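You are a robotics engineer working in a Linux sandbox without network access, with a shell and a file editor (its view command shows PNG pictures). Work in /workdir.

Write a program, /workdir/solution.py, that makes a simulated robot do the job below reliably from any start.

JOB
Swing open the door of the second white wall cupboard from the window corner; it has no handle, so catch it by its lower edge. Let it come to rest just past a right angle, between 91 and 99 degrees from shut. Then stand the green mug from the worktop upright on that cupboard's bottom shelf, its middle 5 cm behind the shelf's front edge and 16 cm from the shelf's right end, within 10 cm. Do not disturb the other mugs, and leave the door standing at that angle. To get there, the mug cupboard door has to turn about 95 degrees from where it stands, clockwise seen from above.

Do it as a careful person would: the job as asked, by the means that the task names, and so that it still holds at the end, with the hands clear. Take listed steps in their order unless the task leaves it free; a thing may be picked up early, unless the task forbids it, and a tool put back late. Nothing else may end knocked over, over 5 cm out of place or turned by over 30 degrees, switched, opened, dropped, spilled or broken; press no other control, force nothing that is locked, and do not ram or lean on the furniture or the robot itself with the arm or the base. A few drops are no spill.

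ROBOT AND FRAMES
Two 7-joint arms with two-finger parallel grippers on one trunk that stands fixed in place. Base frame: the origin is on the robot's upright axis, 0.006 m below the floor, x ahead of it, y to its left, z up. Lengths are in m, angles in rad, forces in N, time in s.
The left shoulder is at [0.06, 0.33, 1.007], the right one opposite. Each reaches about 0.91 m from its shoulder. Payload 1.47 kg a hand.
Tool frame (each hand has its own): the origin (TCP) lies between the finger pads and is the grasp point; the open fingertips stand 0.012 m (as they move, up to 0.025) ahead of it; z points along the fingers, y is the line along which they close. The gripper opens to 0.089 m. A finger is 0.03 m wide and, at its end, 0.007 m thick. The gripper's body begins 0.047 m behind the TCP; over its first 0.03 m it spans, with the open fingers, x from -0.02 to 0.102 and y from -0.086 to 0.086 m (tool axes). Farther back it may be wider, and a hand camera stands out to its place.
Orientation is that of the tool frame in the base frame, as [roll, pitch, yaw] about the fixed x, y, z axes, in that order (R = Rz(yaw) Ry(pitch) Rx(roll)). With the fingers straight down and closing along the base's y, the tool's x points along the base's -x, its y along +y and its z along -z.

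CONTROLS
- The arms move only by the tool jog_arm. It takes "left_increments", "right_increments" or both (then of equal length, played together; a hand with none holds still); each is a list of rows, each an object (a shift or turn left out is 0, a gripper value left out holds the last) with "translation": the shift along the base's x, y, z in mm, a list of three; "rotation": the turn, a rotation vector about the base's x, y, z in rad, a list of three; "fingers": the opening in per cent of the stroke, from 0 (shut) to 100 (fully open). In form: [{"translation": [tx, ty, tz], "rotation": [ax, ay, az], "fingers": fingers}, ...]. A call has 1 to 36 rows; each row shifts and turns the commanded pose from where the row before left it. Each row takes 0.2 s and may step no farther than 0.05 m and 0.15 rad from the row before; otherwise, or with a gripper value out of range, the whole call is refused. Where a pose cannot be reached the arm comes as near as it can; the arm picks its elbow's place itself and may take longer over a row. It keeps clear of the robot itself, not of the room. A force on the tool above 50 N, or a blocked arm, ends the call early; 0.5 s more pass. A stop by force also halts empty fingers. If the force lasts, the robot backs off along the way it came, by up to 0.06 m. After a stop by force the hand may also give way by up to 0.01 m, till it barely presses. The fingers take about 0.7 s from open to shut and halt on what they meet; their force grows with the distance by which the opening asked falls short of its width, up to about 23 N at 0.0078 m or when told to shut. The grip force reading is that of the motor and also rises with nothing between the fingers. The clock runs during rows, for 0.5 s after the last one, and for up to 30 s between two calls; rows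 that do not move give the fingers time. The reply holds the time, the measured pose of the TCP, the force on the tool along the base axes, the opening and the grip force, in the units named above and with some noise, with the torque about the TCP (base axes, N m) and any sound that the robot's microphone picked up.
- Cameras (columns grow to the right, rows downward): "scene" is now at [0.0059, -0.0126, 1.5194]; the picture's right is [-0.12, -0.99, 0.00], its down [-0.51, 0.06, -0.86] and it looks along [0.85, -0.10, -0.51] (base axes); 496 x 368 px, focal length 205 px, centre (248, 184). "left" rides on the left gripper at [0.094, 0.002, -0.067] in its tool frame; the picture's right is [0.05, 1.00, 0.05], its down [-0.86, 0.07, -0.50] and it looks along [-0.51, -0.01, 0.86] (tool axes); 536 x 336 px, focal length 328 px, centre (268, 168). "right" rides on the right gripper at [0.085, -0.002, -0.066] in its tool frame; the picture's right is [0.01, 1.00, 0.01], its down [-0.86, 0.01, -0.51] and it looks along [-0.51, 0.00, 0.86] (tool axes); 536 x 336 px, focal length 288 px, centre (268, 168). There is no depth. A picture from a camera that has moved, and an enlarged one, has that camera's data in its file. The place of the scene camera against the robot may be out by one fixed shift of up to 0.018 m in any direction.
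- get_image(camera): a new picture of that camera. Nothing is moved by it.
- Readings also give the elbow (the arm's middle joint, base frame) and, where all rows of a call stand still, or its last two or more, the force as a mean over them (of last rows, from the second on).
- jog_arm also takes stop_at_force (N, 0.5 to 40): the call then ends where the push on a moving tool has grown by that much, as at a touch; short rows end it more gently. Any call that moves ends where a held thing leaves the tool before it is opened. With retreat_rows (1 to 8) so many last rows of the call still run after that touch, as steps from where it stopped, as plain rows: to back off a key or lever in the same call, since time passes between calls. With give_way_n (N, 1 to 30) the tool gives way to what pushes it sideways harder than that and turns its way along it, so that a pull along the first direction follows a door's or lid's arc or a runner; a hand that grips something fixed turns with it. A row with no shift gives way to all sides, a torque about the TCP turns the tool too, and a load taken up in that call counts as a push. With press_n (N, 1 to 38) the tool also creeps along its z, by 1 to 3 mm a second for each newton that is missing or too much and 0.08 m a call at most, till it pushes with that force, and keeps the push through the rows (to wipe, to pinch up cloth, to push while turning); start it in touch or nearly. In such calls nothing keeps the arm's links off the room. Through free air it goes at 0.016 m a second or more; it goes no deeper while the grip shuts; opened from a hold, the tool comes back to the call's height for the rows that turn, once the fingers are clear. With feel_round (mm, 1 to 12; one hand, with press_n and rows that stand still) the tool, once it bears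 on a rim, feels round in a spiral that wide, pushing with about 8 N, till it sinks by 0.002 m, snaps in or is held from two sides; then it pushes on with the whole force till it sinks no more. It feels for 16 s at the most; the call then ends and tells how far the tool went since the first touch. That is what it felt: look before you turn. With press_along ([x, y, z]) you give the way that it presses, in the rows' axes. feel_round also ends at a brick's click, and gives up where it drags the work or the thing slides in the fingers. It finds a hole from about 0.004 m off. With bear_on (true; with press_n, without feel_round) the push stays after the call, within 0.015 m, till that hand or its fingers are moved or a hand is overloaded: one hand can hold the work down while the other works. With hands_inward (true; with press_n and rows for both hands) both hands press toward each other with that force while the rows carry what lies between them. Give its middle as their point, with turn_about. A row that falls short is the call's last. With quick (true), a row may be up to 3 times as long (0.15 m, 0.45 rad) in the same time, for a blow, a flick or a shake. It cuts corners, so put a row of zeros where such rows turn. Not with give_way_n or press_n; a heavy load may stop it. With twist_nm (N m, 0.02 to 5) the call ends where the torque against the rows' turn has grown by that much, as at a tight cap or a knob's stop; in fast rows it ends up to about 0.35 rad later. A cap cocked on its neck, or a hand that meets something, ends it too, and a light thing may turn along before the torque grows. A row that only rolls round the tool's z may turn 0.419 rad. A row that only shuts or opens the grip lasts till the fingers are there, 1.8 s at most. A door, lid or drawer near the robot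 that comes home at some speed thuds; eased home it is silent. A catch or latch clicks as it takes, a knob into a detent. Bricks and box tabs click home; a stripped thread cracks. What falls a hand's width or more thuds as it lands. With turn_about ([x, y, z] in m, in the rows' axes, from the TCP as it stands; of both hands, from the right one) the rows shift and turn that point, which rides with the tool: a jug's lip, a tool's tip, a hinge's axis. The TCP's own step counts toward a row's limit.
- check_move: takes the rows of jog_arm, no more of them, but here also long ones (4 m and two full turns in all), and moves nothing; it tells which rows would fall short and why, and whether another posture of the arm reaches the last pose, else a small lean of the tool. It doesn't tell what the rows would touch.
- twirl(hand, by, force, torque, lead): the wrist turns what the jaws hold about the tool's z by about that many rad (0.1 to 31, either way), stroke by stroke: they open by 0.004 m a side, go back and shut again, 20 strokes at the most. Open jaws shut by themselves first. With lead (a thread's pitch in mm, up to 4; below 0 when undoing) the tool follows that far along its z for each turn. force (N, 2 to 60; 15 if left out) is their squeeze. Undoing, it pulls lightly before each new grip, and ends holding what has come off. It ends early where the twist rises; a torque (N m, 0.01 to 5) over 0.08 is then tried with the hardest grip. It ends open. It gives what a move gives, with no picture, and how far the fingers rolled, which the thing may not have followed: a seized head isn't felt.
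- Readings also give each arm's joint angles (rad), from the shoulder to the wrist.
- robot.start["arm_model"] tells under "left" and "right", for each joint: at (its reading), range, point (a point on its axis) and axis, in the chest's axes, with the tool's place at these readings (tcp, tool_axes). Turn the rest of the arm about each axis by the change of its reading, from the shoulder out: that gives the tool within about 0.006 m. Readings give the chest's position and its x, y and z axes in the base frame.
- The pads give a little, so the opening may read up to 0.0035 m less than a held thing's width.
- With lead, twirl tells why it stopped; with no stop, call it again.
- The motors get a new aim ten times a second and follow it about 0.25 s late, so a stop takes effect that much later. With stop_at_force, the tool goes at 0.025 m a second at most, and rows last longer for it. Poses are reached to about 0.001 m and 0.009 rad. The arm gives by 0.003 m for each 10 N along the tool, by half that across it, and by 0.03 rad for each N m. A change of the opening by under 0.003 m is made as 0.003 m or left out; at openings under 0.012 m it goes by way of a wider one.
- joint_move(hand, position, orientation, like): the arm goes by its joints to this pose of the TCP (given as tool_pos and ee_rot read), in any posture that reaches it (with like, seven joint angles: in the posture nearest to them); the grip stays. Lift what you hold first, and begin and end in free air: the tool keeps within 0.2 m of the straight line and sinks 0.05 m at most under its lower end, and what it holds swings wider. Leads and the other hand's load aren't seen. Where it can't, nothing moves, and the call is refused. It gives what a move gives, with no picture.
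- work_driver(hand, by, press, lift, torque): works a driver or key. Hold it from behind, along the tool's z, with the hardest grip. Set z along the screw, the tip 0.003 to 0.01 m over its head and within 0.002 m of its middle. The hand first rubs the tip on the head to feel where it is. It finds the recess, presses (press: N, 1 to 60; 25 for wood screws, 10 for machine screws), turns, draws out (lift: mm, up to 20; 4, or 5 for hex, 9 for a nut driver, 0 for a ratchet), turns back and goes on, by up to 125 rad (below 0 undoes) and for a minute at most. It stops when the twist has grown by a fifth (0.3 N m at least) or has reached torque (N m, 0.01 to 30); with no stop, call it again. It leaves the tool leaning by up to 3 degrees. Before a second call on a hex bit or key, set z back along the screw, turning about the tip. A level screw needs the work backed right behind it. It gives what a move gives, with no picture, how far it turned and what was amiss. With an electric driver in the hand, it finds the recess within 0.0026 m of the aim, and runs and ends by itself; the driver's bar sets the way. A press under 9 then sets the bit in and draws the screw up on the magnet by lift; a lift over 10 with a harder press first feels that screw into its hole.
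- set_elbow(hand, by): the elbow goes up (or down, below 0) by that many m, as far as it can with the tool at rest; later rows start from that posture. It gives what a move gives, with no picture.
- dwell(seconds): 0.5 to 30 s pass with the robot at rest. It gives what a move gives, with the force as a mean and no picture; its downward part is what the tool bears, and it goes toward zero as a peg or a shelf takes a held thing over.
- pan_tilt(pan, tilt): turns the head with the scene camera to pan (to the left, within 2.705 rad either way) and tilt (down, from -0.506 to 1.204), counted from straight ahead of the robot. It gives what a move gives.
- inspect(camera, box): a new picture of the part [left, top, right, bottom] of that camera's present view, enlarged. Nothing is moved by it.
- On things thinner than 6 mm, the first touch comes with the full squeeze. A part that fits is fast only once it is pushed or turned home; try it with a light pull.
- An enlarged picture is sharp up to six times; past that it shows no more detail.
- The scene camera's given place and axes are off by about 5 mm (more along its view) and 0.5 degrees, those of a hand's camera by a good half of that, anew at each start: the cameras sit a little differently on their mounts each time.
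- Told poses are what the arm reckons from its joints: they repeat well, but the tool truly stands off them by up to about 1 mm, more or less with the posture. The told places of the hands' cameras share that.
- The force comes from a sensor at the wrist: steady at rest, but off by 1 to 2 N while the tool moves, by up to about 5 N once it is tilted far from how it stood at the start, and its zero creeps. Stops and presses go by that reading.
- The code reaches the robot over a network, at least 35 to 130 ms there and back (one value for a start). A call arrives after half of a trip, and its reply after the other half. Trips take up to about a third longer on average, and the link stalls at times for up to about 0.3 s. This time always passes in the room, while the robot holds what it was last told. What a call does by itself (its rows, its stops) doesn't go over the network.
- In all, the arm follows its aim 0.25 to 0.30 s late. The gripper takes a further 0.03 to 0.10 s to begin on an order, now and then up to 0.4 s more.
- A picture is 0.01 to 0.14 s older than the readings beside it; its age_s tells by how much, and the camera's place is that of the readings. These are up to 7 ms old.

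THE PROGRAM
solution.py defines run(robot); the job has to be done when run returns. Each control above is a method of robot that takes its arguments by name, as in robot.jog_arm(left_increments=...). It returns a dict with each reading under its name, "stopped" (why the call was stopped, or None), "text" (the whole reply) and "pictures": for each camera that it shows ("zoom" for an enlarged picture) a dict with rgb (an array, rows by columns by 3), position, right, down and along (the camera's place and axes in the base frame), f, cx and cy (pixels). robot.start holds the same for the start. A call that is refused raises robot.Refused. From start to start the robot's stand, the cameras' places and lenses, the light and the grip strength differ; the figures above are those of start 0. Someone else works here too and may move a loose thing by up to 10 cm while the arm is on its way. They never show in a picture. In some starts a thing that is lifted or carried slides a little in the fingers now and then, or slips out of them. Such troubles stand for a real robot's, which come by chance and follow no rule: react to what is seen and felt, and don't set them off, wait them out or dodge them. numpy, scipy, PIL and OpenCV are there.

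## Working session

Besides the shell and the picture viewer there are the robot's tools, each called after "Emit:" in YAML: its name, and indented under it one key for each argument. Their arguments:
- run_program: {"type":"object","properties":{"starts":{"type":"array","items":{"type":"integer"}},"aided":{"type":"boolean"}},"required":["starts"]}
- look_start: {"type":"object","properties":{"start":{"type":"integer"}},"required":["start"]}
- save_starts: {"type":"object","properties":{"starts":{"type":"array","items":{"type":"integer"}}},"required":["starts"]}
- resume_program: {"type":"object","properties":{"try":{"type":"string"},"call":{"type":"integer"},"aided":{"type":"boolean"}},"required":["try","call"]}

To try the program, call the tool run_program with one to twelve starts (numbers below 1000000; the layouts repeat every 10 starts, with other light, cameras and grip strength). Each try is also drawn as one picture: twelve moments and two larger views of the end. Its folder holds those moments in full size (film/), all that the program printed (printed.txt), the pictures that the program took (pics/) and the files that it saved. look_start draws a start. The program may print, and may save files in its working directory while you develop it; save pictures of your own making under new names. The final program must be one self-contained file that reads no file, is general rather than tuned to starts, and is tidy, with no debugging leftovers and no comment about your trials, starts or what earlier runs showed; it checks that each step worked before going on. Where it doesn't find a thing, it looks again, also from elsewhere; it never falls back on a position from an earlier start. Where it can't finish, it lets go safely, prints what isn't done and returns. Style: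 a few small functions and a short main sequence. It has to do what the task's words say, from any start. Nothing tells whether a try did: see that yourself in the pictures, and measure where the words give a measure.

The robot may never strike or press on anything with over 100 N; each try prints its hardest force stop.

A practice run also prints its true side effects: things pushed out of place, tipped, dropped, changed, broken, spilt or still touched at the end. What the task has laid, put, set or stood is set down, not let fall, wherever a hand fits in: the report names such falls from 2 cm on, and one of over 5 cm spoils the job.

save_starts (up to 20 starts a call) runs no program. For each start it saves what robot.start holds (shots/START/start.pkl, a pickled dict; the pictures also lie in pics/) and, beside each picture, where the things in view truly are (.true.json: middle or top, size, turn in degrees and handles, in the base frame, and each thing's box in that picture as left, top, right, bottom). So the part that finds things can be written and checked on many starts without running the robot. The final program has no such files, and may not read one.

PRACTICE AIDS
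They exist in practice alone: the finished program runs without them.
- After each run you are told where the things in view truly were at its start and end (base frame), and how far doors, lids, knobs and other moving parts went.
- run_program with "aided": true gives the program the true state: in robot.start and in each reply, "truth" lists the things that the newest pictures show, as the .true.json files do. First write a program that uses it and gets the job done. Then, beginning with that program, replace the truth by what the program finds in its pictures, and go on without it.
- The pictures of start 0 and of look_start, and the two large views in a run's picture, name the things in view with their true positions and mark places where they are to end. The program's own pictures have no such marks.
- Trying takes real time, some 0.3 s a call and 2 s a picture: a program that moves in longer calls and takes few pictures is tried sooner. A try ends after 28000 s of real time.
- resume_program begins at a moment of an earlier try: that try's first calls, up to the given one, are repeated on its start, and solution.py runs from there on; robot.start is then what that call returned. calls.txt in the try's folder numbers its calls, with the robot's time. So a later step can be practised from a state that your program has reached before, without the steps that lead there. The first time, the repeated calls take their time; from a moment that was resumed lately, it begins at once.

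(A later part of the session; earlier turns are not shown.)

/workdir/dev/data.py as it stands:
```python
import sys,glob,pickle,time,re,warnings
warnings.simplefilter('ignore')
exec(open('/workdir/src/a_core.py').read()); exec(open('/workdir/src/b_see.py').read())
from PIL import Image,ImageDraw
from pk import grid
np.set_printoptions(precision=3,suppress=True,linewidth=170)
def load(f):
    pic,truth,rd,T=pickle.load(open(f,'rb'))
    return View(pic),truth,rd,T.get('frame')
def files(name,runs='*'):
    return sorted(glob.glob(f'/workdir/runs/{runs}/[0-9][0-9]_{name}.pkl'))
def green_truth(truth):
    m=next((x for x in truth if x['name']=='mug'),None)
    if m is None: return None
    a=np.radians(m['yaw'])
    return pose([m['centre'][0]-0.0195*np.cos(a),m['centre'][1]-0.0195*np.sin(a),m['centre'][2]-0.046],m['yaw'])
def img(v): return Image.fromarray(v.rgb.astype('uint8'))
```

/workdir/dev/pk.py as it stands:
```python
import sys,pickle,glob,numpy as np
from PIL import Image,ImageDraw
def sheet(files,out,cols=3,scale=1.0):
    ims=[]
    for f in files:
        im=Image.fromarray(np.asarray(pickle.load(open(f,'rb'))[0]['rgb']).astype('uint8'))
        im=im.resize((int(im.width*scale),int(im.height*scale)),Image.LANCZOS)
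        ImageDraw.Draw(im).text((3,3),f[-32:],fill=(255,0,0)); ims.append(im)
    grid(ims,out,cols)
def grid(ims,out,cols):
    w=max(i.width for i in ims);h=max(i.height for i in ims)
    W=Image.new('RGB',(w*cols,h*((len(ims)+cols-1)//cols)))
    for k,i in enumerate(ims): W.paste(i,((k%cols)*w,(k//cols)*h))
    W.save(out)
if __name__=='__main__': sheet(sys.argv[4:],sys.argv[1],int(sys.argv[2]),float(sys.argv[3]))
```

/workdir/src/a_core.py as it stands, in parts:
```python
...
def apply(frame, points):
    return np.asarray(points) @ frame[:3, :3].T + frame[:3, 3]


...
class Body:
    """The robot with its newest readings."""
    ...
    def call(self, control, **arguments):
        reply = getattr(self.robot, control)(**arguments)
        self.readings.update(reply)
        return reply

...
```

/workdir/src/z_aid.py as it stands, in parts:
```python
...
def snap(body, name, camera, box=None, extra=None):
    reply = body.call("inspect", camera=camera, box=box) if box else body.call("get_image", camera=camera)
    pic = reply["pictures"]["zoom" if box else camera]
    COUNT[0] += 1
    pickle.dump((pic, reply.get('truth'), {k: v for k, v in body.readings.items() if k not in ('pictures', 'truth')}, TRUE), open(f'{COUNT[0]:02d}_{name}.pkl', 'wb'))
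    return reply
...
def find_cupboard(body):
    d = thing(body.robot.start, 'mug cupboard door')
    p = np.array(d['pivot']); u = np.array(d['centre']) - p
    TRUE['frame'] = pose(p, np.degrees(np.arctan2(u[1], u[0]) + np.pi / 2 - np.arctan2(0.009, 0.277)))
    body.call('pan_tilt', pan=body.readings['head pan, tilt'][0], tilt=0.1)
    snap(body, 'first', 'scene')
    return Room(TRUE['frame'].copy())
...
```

View /tmp/a.png

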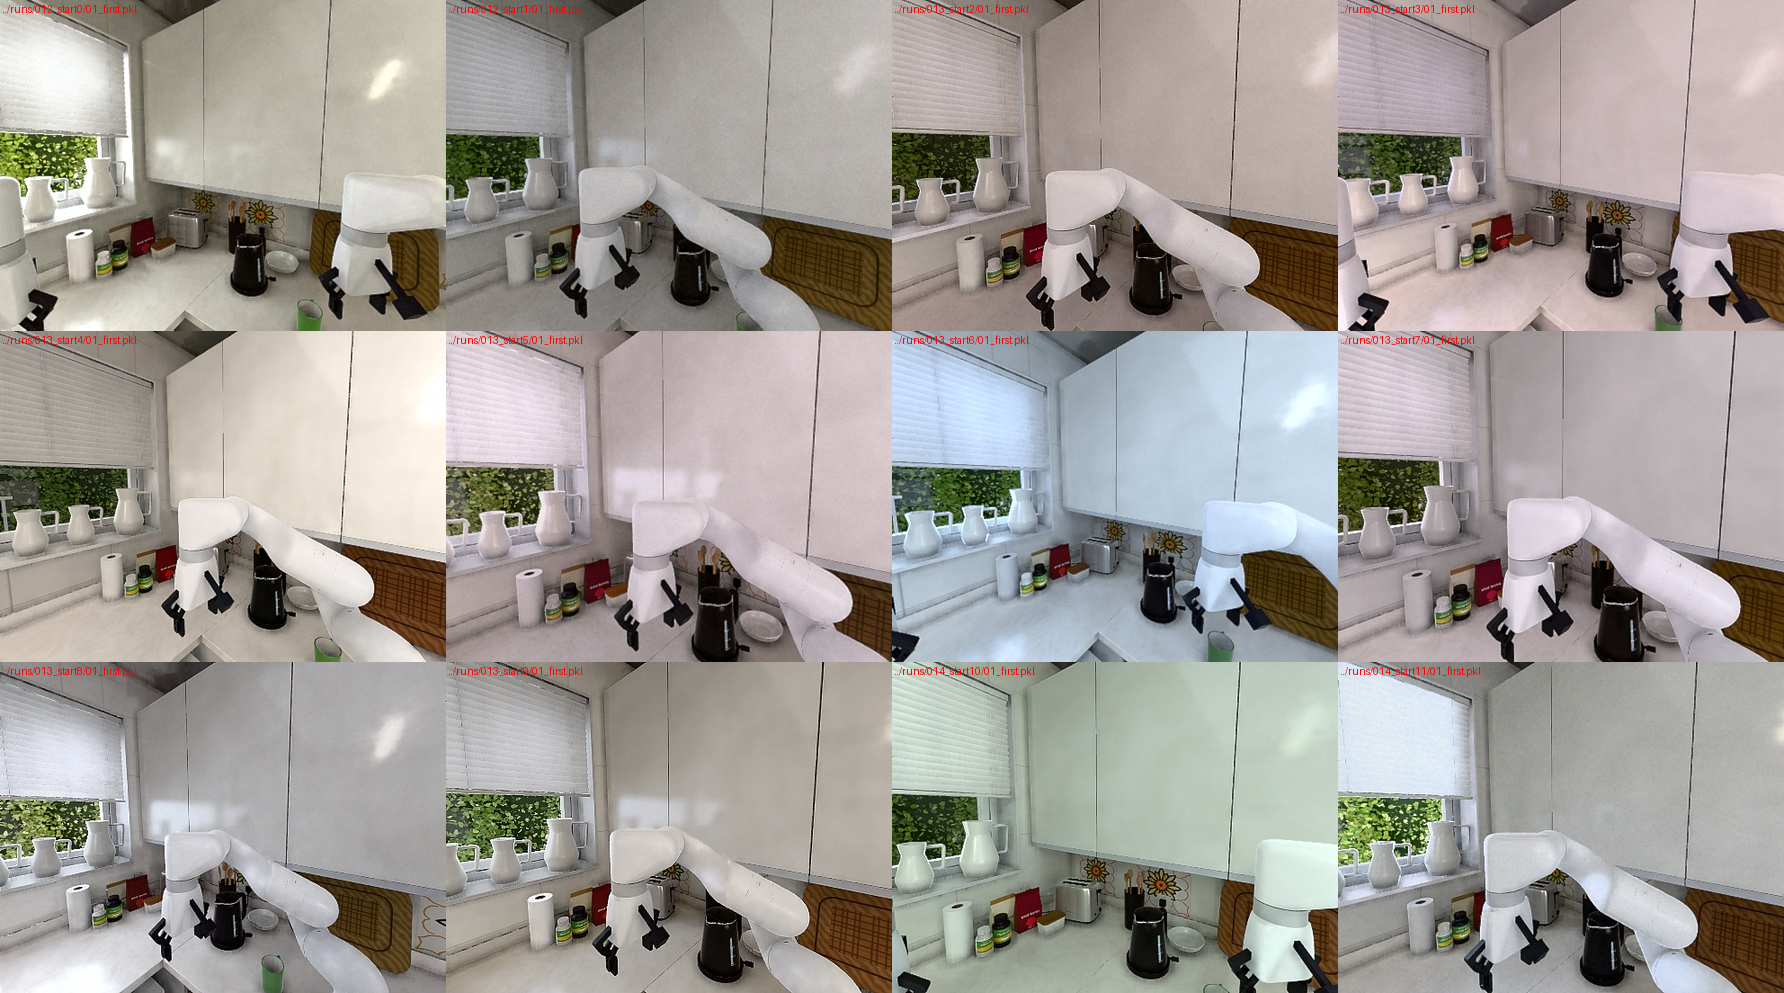

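View /tmp/b.png

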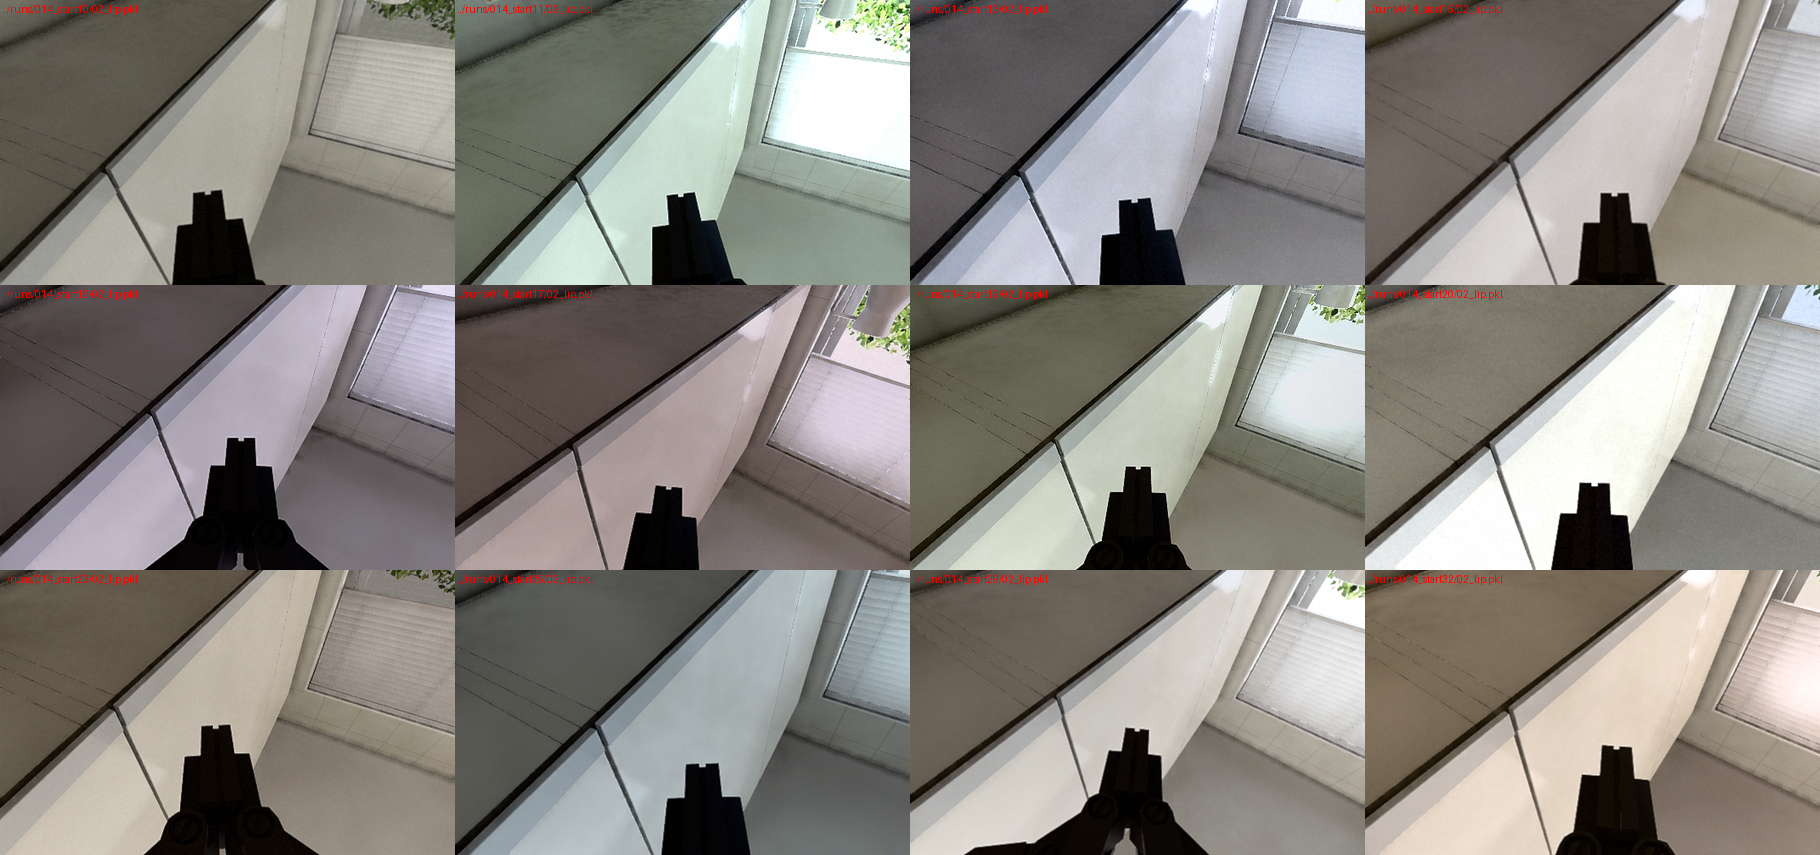

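```bash
cd /workdir/dev && python pk.py /tmp/a.png 4 0.9 ../runs/013_start*/03_door.pkl ../runs/014_start{10,11,20,32}/16_door.pkl; python - <<'E'
from data import *
for f in files('first'):
    v,t,rd,T=load(f)
    print(f[14:27], T[:3,3], np.degrees(np.arctan2(T[1,0],T[0,0])).round(1), 'eye local',apply(inv(T),v.eye), rd['head pan, tilt'], round(v.focal))
E
```

```text
012_start0/01 [ 0.999 -0.024  1.341] -40.0 eye local [-0.764 -0.627  0.228] [-0.115, 0.098] 205
012_start1/01 [ 0.663 -0.83   1.329] -90.0 eye local [-0.739 -0.697  0.24 ] [-0.93, 0.099] 221
013_start2/01 [ 0.699 -0.806  1.343] -87.1 eye local [-0.756 -0.689  0.226] [-0.853, 0.101] 235
013_start3/01 [ 1.004 -0.128  1.339] -45.8 eye local [-0.774 -0.633  0.23 ] [-0.126, 0.101] 204
013_start4/01 [ 0.717 -0.806  1.337] -86.3 eye local [-0.773 -0.689  0.232] [-0.777, 0.099] 214
013_start5/01 [ 0.705 -0.696  1.326] -85.2 eye local [-0.678 -0.669  0.243] [-0.737, 0.099] 238
013_start6/01 [ 0.976 -0.235  1.331] -50.8 eye local [-0.774 -0.617  0.238] [-0.22, 0.099] 194
013_start7/01 [ 0.666 -0.767  1.339] -85.5 eye local [-0.74 -0.63  0.23] [-0.777, 0.101] 256
013_start8/01 [ 0.798 -0.717  1.342] -85.4 eye local [-0.696 -0.771  0.227] [-0.84, 0.099] 199
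013_start9/01 [ 0.624 -0.785  1.341] -89.0 eye local [-0.713 -0.637  0.228] [-0.831, 0.099] 228
014_start10/0 [ 0.999 -0.024  1.341] -40.0 eye local [-0.765 -0.626  0.228] [-0.106, 0.099] 232
014_start11/0 [ 0.663 -0.83   1.329] -90.0 eye local [-0.744 -0.691  0.24 ] [-0.866, 0.099] 243
014_start13/0 [ 1.004 -0.128  1.339] -45.8 eye local [-0.769 -0.64   0.23 ] [-0.199, 0.101] 248
014_start15/0 [ 0.705 -0.696  1.326] -85.2 eye local [-0.67  -0.678  0.243] [-0.836, 0.099] 215
014_start16/0 [ 0.976 -0.235  1.331] -50.8 eye local [-0.767 -0.628  0.238] [-0.333, 0.098] 250
014_start17/0 [ 0.666 -0.767  1.339] -85.5 eye local [-0.736 -0.636  0.23 ] [-0.838, 0.099] 197
014_start19/0 [ 0.624 -0.785  1.341] -89.0 eye local [-0.705 -0.646  0.228] [-0.937, 0.099] 202
014_start20/0 [ 0.999 -0.024  1.341] -40.0 eye local [-0.769 -0.621  0.228] [-0.051, 0.099] 240
014_start23/0 [ 1.004 -0.128  1.339] -45.8 eye local [-0.771 -0.637  0.23 ] [-0.166, 0.098] 245
014_start25/0 [ 0.705 -0.696  1.326] -85.2 eye local [-0.67  -0.678  0.243] [-0.846, 0.099] 222
014_start29/0 [ 0.624 -0.785  1.341] -89.0 eye local [-0.705 -0.647  0.228] [-0.944, 0.098] 225
014_start32/0 [ 0.699 -0.806  1.343] -87.1 eye local [-0.758 -0.687  0.226] [-0.834, 0.101] 228Traceback (most recent call last):
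  File "/workdir/dev/pk.py", line 15, in <module>
    if __name__=='__main__': sheet(sys.argv[4:],sys.argv[1],int(sys.argv[2]),float(sys.argv[3]))
                             ~~~~~^^^^^^^^^^^^^^^^^^^^^^^^^^^^^^^^^^^^^^^^^^^^^^^^^^^^^^^^^^^^^^
  File "/workdir/dev/pk.py", line 6, in sheet
    im=Image.fromarray(np.asarray(pickle.load(open(f,'rb'))[0]['rgb']).astype('uint8'))
                                              ~~~~^^^^^^^^
FileNotFoundError: [Errno 2] No such file or directory: '../runs/013_start*/03_door.pkl'
```

View /tmp/a.png

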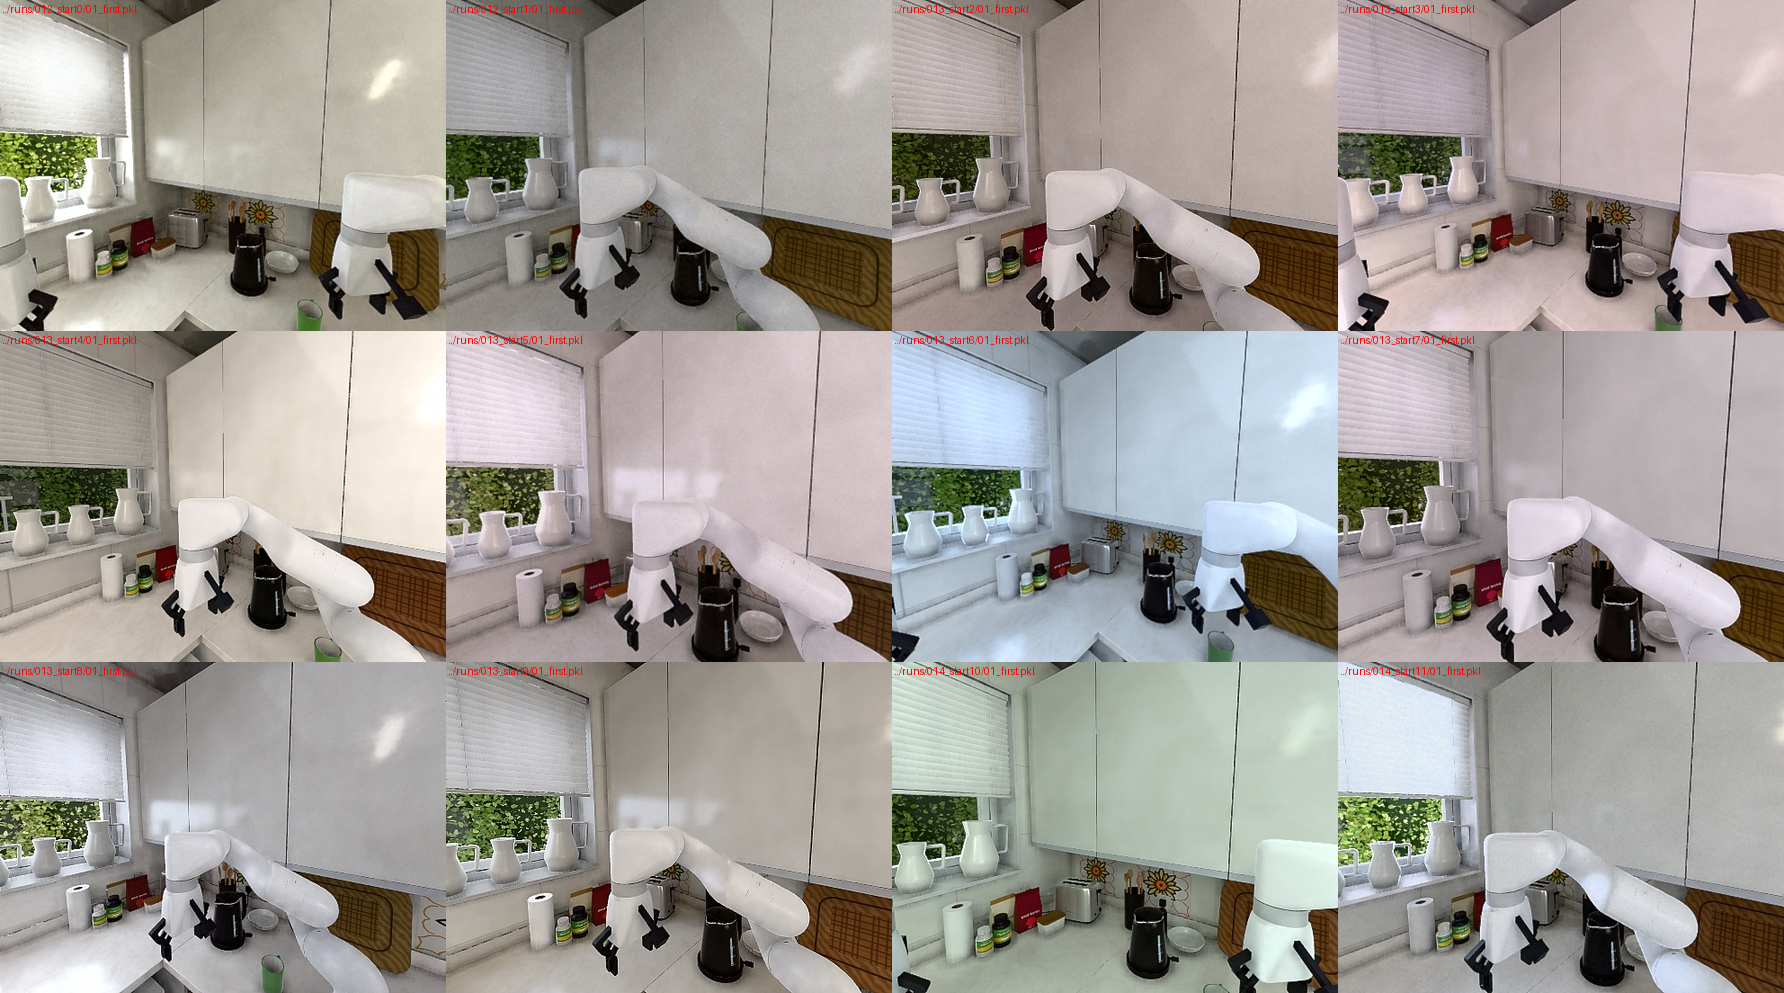

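```bash
cd /workdir/dev && python pk.py /tmp/a.png 4 0.9 ../runs/013_start{2,4,5,6}/04_door.pkl ../runs/014_start{10,11,13,17}/03_door.pkl ../runs/014_start{10,11,20,32}/16_door.pkl
```

```text
Traceback (most recent call last):
  File "/workdir/dev/pk.py", line 15, in <module>
    if __name__=='__main__': sheet(sys.argv[4:],sys.argv[1],int(sys.argv[2]),float(sys.argv[3]))
                             ~~~~~^^^^^^^^^^^^^^^^^^^^^^^^^^^^^^^^^^^^^^^^^^^^^^^^^^^^^^^^^^^^^^
  File "/workdir/dev/pk.py", line 6, in sheet
    im=Image.fromarray(np.asarray(pickle.load(open(f,'rb'))[0]['rgb']).astype('uint8'))
                                              ~~~~^^^^^^^^
FileNotFoundError: [Errno 2] No such file or directory: '../runs/013_start2/04_door.pkl'
```

View /tmp/a.png

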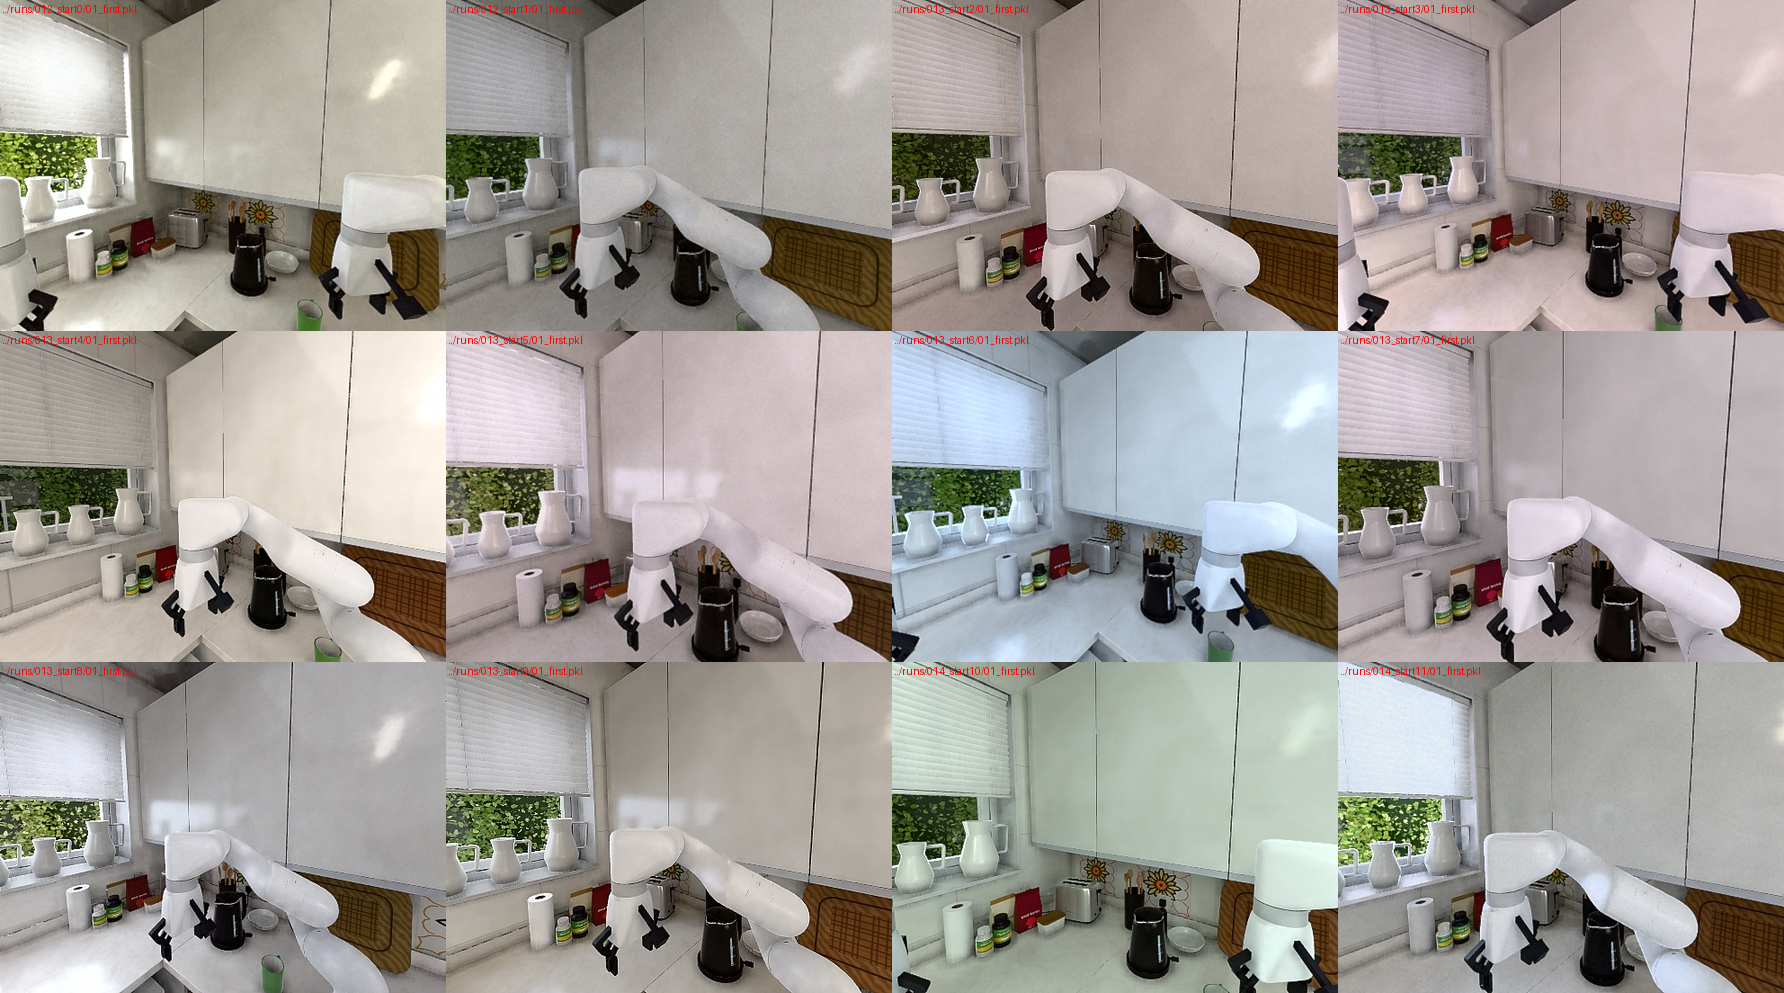

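```bash
cd /workdir/dev && ls ../runs/*/*_door.pkl | tr '\n' ' ' && python pk.py /tmp/c.png 4 0.8 ../runs/014_start{10,11,13,17}/03_door.pkl ../runs/014_start{10,11,20,32}/16_door.pkl
```

```text
../runs/012_start0/06_door.pkl ../runs/012_start0/18_door.pkl ../runs/012_start1/06_door.pkl ../runs/012_start1/18_door.pkl ../runs/013_start2/06_door.pkl ../runs/013_start2/18_door.pkl ../runs/013_start4/06_door.pkl ../runs/013_start4/19_door.pkl ../runs/013_start5/06_door.pkl ../runs/013_start5/08_door.pkl ../runs/013_start6/06_door.pkl ../runs/013_start6/18_door.pkl ../runs/013_start7/06_door.pkl ../runs/013_start7/18_door.pkl ../runs/013_start8/06_door.pkl ../runs/013_start8/20_door.pkl ../runs/013_start9/06_door.pkl ../runs/014_start10/03_door.pkl ../runs/014_start10/16_door.pkl ../runs/014_start11/03_door.pkl ../runs/014_start11/16_door.pkl ../runs/014_start13/03_door.pkl ../runs/014_start13/16_door.pkl ../runs/014_start15/03_door.pkl ../runs/014_start15/16_door.pkl ../runs/014_start16/03_door.pkl ../runs/014_start16/16_door.pkl ../runs/014_start17/03_door.pkl ../runs/014_start17/18_door.pkl ../runs/014_start19/03_door.pkl ../runs/014_start19/16_door.pkl ../runs/014_start20/03_door.pkl ../runs/014_start20/18_door.pkl ../runs/014_start23/03_door.pkl ../runs/014_start23/18_door.pkl ../runs/014_start25/03_door.pkl ../runs/014_start25/16_door.pkl ../runs/014_start29/03_door.pkl ../runs/014_start29/16_door.pkl ../runs/014_start32/03_door.pkl ../runs/014_start32/16_door.pkl Traceback (most recent call last):
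  File "/workdir/dev/pk.py", line 15, in <module>
    if __name__=='__main__': sheet(sys.argv[4:],sys.argv[1],int(sys.argv[2]),float(sys.argv[3]))
                             ~~~~~^^^^^^^^^^^^^^^^^^^^^^^^^^^^^^^^^^^^^^^^^^^^^^^^^^^^^^^^^^^^^^
  File "/workdir/dev/pk.py", line 6, in sheet
    im=Image.fromarray(np.asarray(pickle.load(open(f,'rb'))[0]['rgb']).astype('uint8'))
                                              ~~~~^^^^^^^^
FileNotFoundError: [Errno 2] No such file or directory: '../runs/014_start20/16_door.pkl'
```

```bash
cd /workdir/dev && python pk.py /tmp/c.png 4 0.8 ../runs/014_start{10,11,13,17}/03_door.pkl ../runs/014_start{10,11,19,32}/16_door.pkl ../runs/013_start{5,8}/06_door.pkl ../runs/013_start5/08_door.pkl ../runs/013_start9/06_door.pkl
```

```text
(no output)
```

View /tmp/c.png

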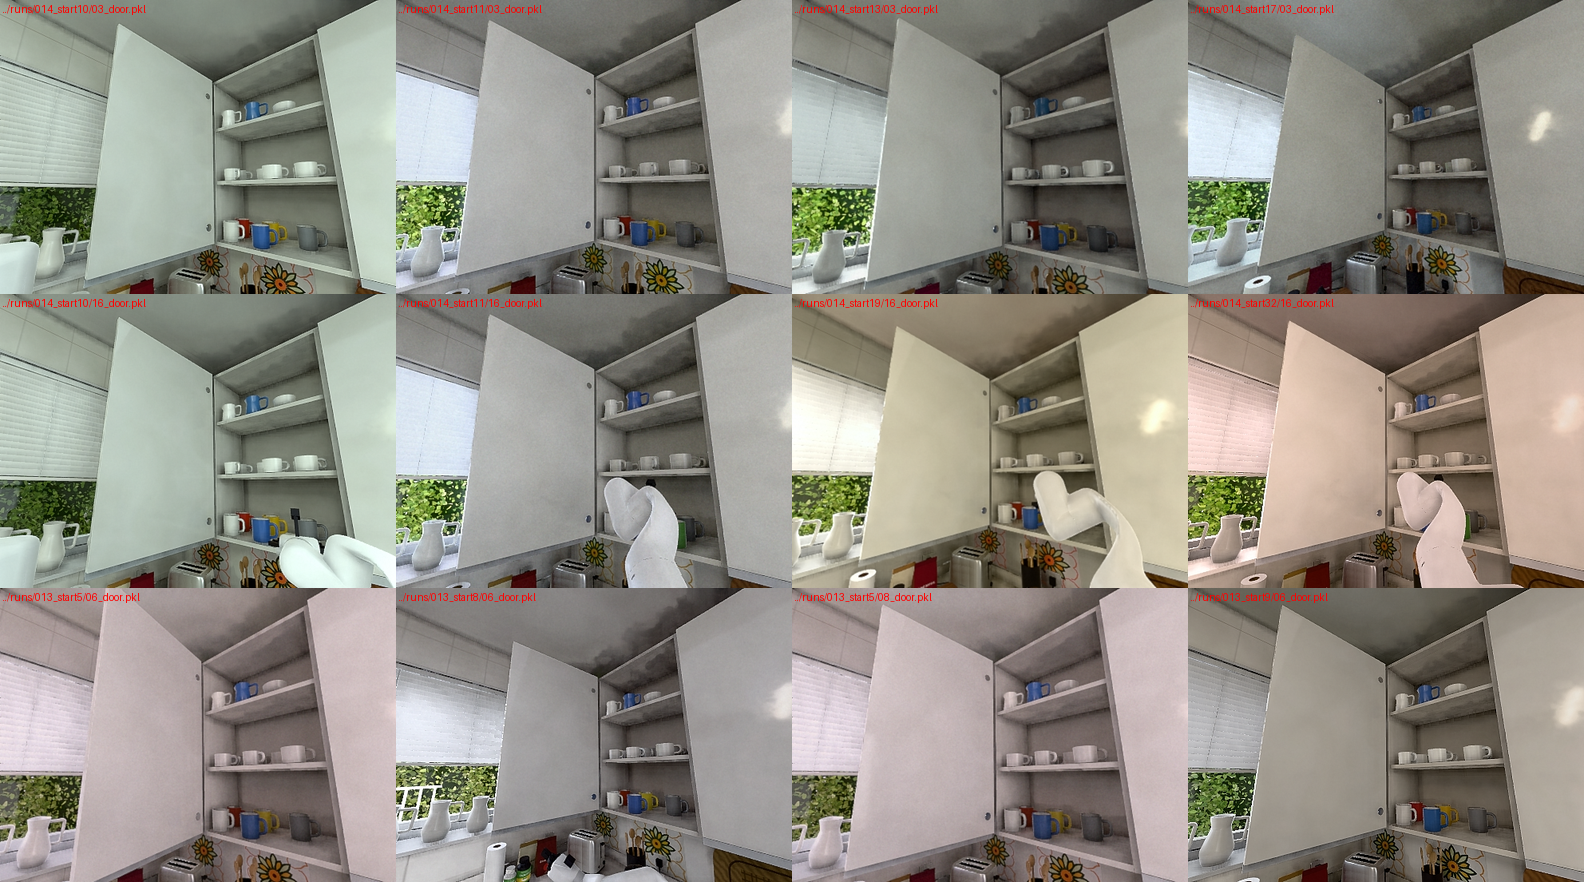

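```bash
cd /workdir && cat > dev/e7.py <<'E'

def run(robot):
    body = Body(robot)
    find_cupboard(body)
    pan = body.readings['head pan, tilt'][0]
    for name, turn in (('high', 0), ('highL', 0.7), ('highR', -0.7), ('highLL', 1.4), ('highRR', -1.4)):
        body.call('pan_tilt', pan=pan + turn, tilt=-0.15)
        snap(body, name, 'scene')
E
cat src/a_core.py src/b_see.py src/c_job.py dev/e7.py src/z_aid.py > solution.py
```

```text
(no output)
```

Emit:
run_program:
  starts: [40,41,42,43,44,45,46,47,48,49,50,55]
  aided: true

```text
start 40: the program ran to its end; ended at 12 s after 12 calls; force stops 0; side effects: none; picture: runs/015_start40/film.png
truly, at the start (base frame, m): mug cupboard door middle [0.828, -0.242, 1.796], turned to 0.0 degrees (shut 0.0, open 100.0); mug middle [0.565, -0.387, 0.962], turned -40.0 degrees
truly, at the end (base frame, m): mug middle [0.565, -0.387, 0.962], turned -40.0 degrees
truly, parts that move: mug cupboard door turns from 0 (shut) to 100 (open) degrees: 0 at the start, 0 to 0 on the way, 0 at the end

start 41: the program ran to its end; ended at 12 s after 12 calls; force stops 0; side effects: none; picture: runs/015_start41/film.png
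truly, at the start (base frame, m): mug cupboard door middle [0.386, -0.839, 1.784], turned to 0.0 degrees (shut 0.0, open 100.0); mug middle [0.105, -0.73, 0.95], turned -90.0 degrees
truly, at the end (base frame, m): 
truly, parts that move: mug cupboard door turns from 0 (shut) to 100 (open) degrees: 0 at the start, 0 to 0 on the way, 0 at the end

start 42: the program ran to its end; ended at 12 s after 12 calls; force stops 0; side effects: none; picture: runs/015_start42/film.png
truly, at the start (base frame, m): mug cupboard door middle [0.423, -0.829, 1.797], turned to 0.0 degrees (shut 0.0, open 100.0); mug middle [0.138, -0.734, 0.964], turned -87.0 degrees
truly, at the end (base frame, m): 
truly, parts that move: mug cupboard door turns from 0 (shut) to 100 (open) degrees: 0 at the start, 0 to 0 on the way, 0 at the end

start 43: the program ran to its end; ended at 12 s after 12 calls; force stops 0; side effects: none; picture: runs/015_start43/film.png
truly, at the start (base frame, m): mug cupboard door middle [0.812, -0.327, 1.794], turned to 0.0 degrees (shut 0.0, open 100.0); mug middle [0.534, -0.444, 0.96], turned -46.0 degrees
truly, at the end (base frame, m): mug cupboard door middle [0.812, -0.327, 1.794], turned to 0.0 degrees (shut 0.0, open 100.0); mug middle [0.534, -0.444, 0.96], turned -46.0 degrees
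truly, parts that move: mug cupboard door turns from 0 (shut) to 100 (open) degrees: 0 at the start, 0 to 0 on the way, 0 at the end

start 44: the program ran to its end; ended at 12 s after 12 calls; force stops 0; side effects: none; picture: runs/015_start44/film.png
truly, at the start (base frame, m): mug cupboard door middle [0.441, -0.833, 1.792], turned to 0.0 degrees (shut 0.0, open 100.0); mug middle [0.154, -0.742, 0.958], turned -86.0 degrees
truly, at the end (base frame, m): 
truly, parts that move: mug cupboard door turns from 0 (shut) to 100 (open) degrees: 0 at the start, 0 to 0 on the way, 0 at the end

start 45: the program ran to its end; ended at 12 s after 12 calls; force stops 0; side effects: none; picture: runs/015_start45/film.png
truly, at the start (base frame, m): mug cupboard door middle [0.43, -0.728, 1.781], turned to 0.0 degrees (shut 0.0, open 100.0); mug middle [0.141, -0.643, 0.947], turned -85.0 degrees; kettle lid middle [0.428, -0.713, 1.116], turned to -0.0 degrees (shut 0.0, open 82.0)
truly, at the end (base frame, m): 
truly, parts that move: mug cupboard door turns from 0 (shut) to 100 (open) degrees: 0 at the start, 0 to 0 on the way, 0 at the end; kettle lid turns from 0 (shut) to 82 (open) degrees: -0 at the start, -0 to -0 on the way, -0 at the end

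start 46: the program ran to its end; ended at 12 s after 12 calls; force stops 0; side effects: none; picture: runs/015_start46/film.png
truly, at the start (base frame, m): mug cupboard door middle [0.767, -0.417, 1.786], turned to 0.0 degrees (shut 0.0, open 100.0); mug middle [0.481, -0.509, 0.952], turned -51.0 degrees
truly, at the end (base frame, m): mug middle [0.481, -0.509, 0.952], turned -51.0 degrees
truly, parts that move: mug cupboard door turns from 0 (shut) to 100 (open) degrees: 0 at the start, 0 to 0 on the way, 0 at the end

start 47: the program ran to its end; ended at 12 s after 12 calls; force stops 0; side effects: none; picture: runs/015_start47/film.png
truly, at the start (base frame, m): mug cupboard door middle [0.39, -0.798, 1.793], turned to 0.0 degrees (shut 0.0, open 100.0); mug middle [0.102, -0.712, 0.96], turned -85.0 degrees
truly, at the end (base frame, m): mug cupboard door middle [0.39, -0.798, 1.793], turned to 0.0 degrees (shut 0.0, open 100.0)
truly, parts that move: mug cupboard door turns from 0 (shut) to 100 (open) degrees: 0 at the start, 0 to 0 on the way, 0 at the end

start 48: the program ran to its end; ended at 12 s after 12 calls; force stops 0; side effects: none; picture: runs/015_start48/film.png
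truly, at the start (base frame, m): mug cupboard door middle [0.523, -0.748, 1.796], turned to 0.0 degrees (shut 0.0, open 100.0); mug middle [0.235, -0.661, 0.963], turned -85.0 degrees
truly, at the end (base frame, m): mug middle [0.235, -0.661, 0.963], turned -85.0 degrees
truly, parts that move: mug cupboard door turns from 0 (shut) to 100 (open) degrees: 0 at the start, 0 to 0 on the way, 0 at the end

start 49: the program ran to its end; ended at 12 s after 12 calls; force stops 0; side effects: none; picture: runs/015_start49/film.png
truly, at the start (base frame, m): mug cupboard door middle [0.347, -0.799, 1.796], turned to 0.0 degrees (shut 0.0, open 100.0); mug middle [0.065, -0.694, 0.962], turned -89.0 degrees
truly, at the end (base frame, m): 
truly, parts that move: mug cupboard door turns from 0 (shut) to 100 (open) degrees: 0 at the start, 0 to 0 on the way, 0 at the end

start 50: the program ran to its end; ended at 13 s after 12 calls; force stops 0; side effects: none; picture: runs/015_start50/film.png
truly, at the start (base frame, m): mug cupboard door middle [0.828, -0.242, 1.796], turned to 0.0 degrees (shut 0.0, open 100.0); mug middle [0.565, -0.387, 0.962], turned -40.0 degrees
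truly, at the end (base frame, m): mug middle [0.565, -0.387, 0.962], turned -40.0 degrees
truly, parts that move: mug cupboard door turns from 0 (shut) to 100 (open) degrees: 0 at the start, 0 to 0 on the way, 0 at the end

start 55: the program ran to its end; ended at 12 s after 12 calls; force stops 0; side effects: none; picture: runs/015_start55/film.png
truly, at the start (base frame, m): mug cupboard door middle [0.43, -0.728, 1.781], turned to 0.0 degrees (shut 0.0, open 100.0); mug middle [0.141, -0.643, 0.947], turned -85.0 degrees; kettle lid middle [0.428, -0.713, 1.116], turned to -0.0 degrees (shut 0.0, open 82.0)
truly, at the end (base frame, m): 
truly, parts that move: mug cupboard door turns from 0 (shut) to 100 (open) degrees: 0 at the start, 0 to 0 on the way, 0 at the end; kettle lid turns from 0 (shut) to 82 (open) degrees: -0 at the start, -0 to -0 on the way, -0 at the end
```

```bash
cd /workdir/dev && python pk.py /tmp/c.png 4 0.85 ../runs/015_start4{0,1,3,5}/*_high.pkl ../runs/015_start4{0,1,3,5}/*_highR.pkl ../runs/015_start4{0,1}/*_highL.pkl ../runs/015_start4{0,1}/*_highRR.pkl
```

```text
(no output)
```

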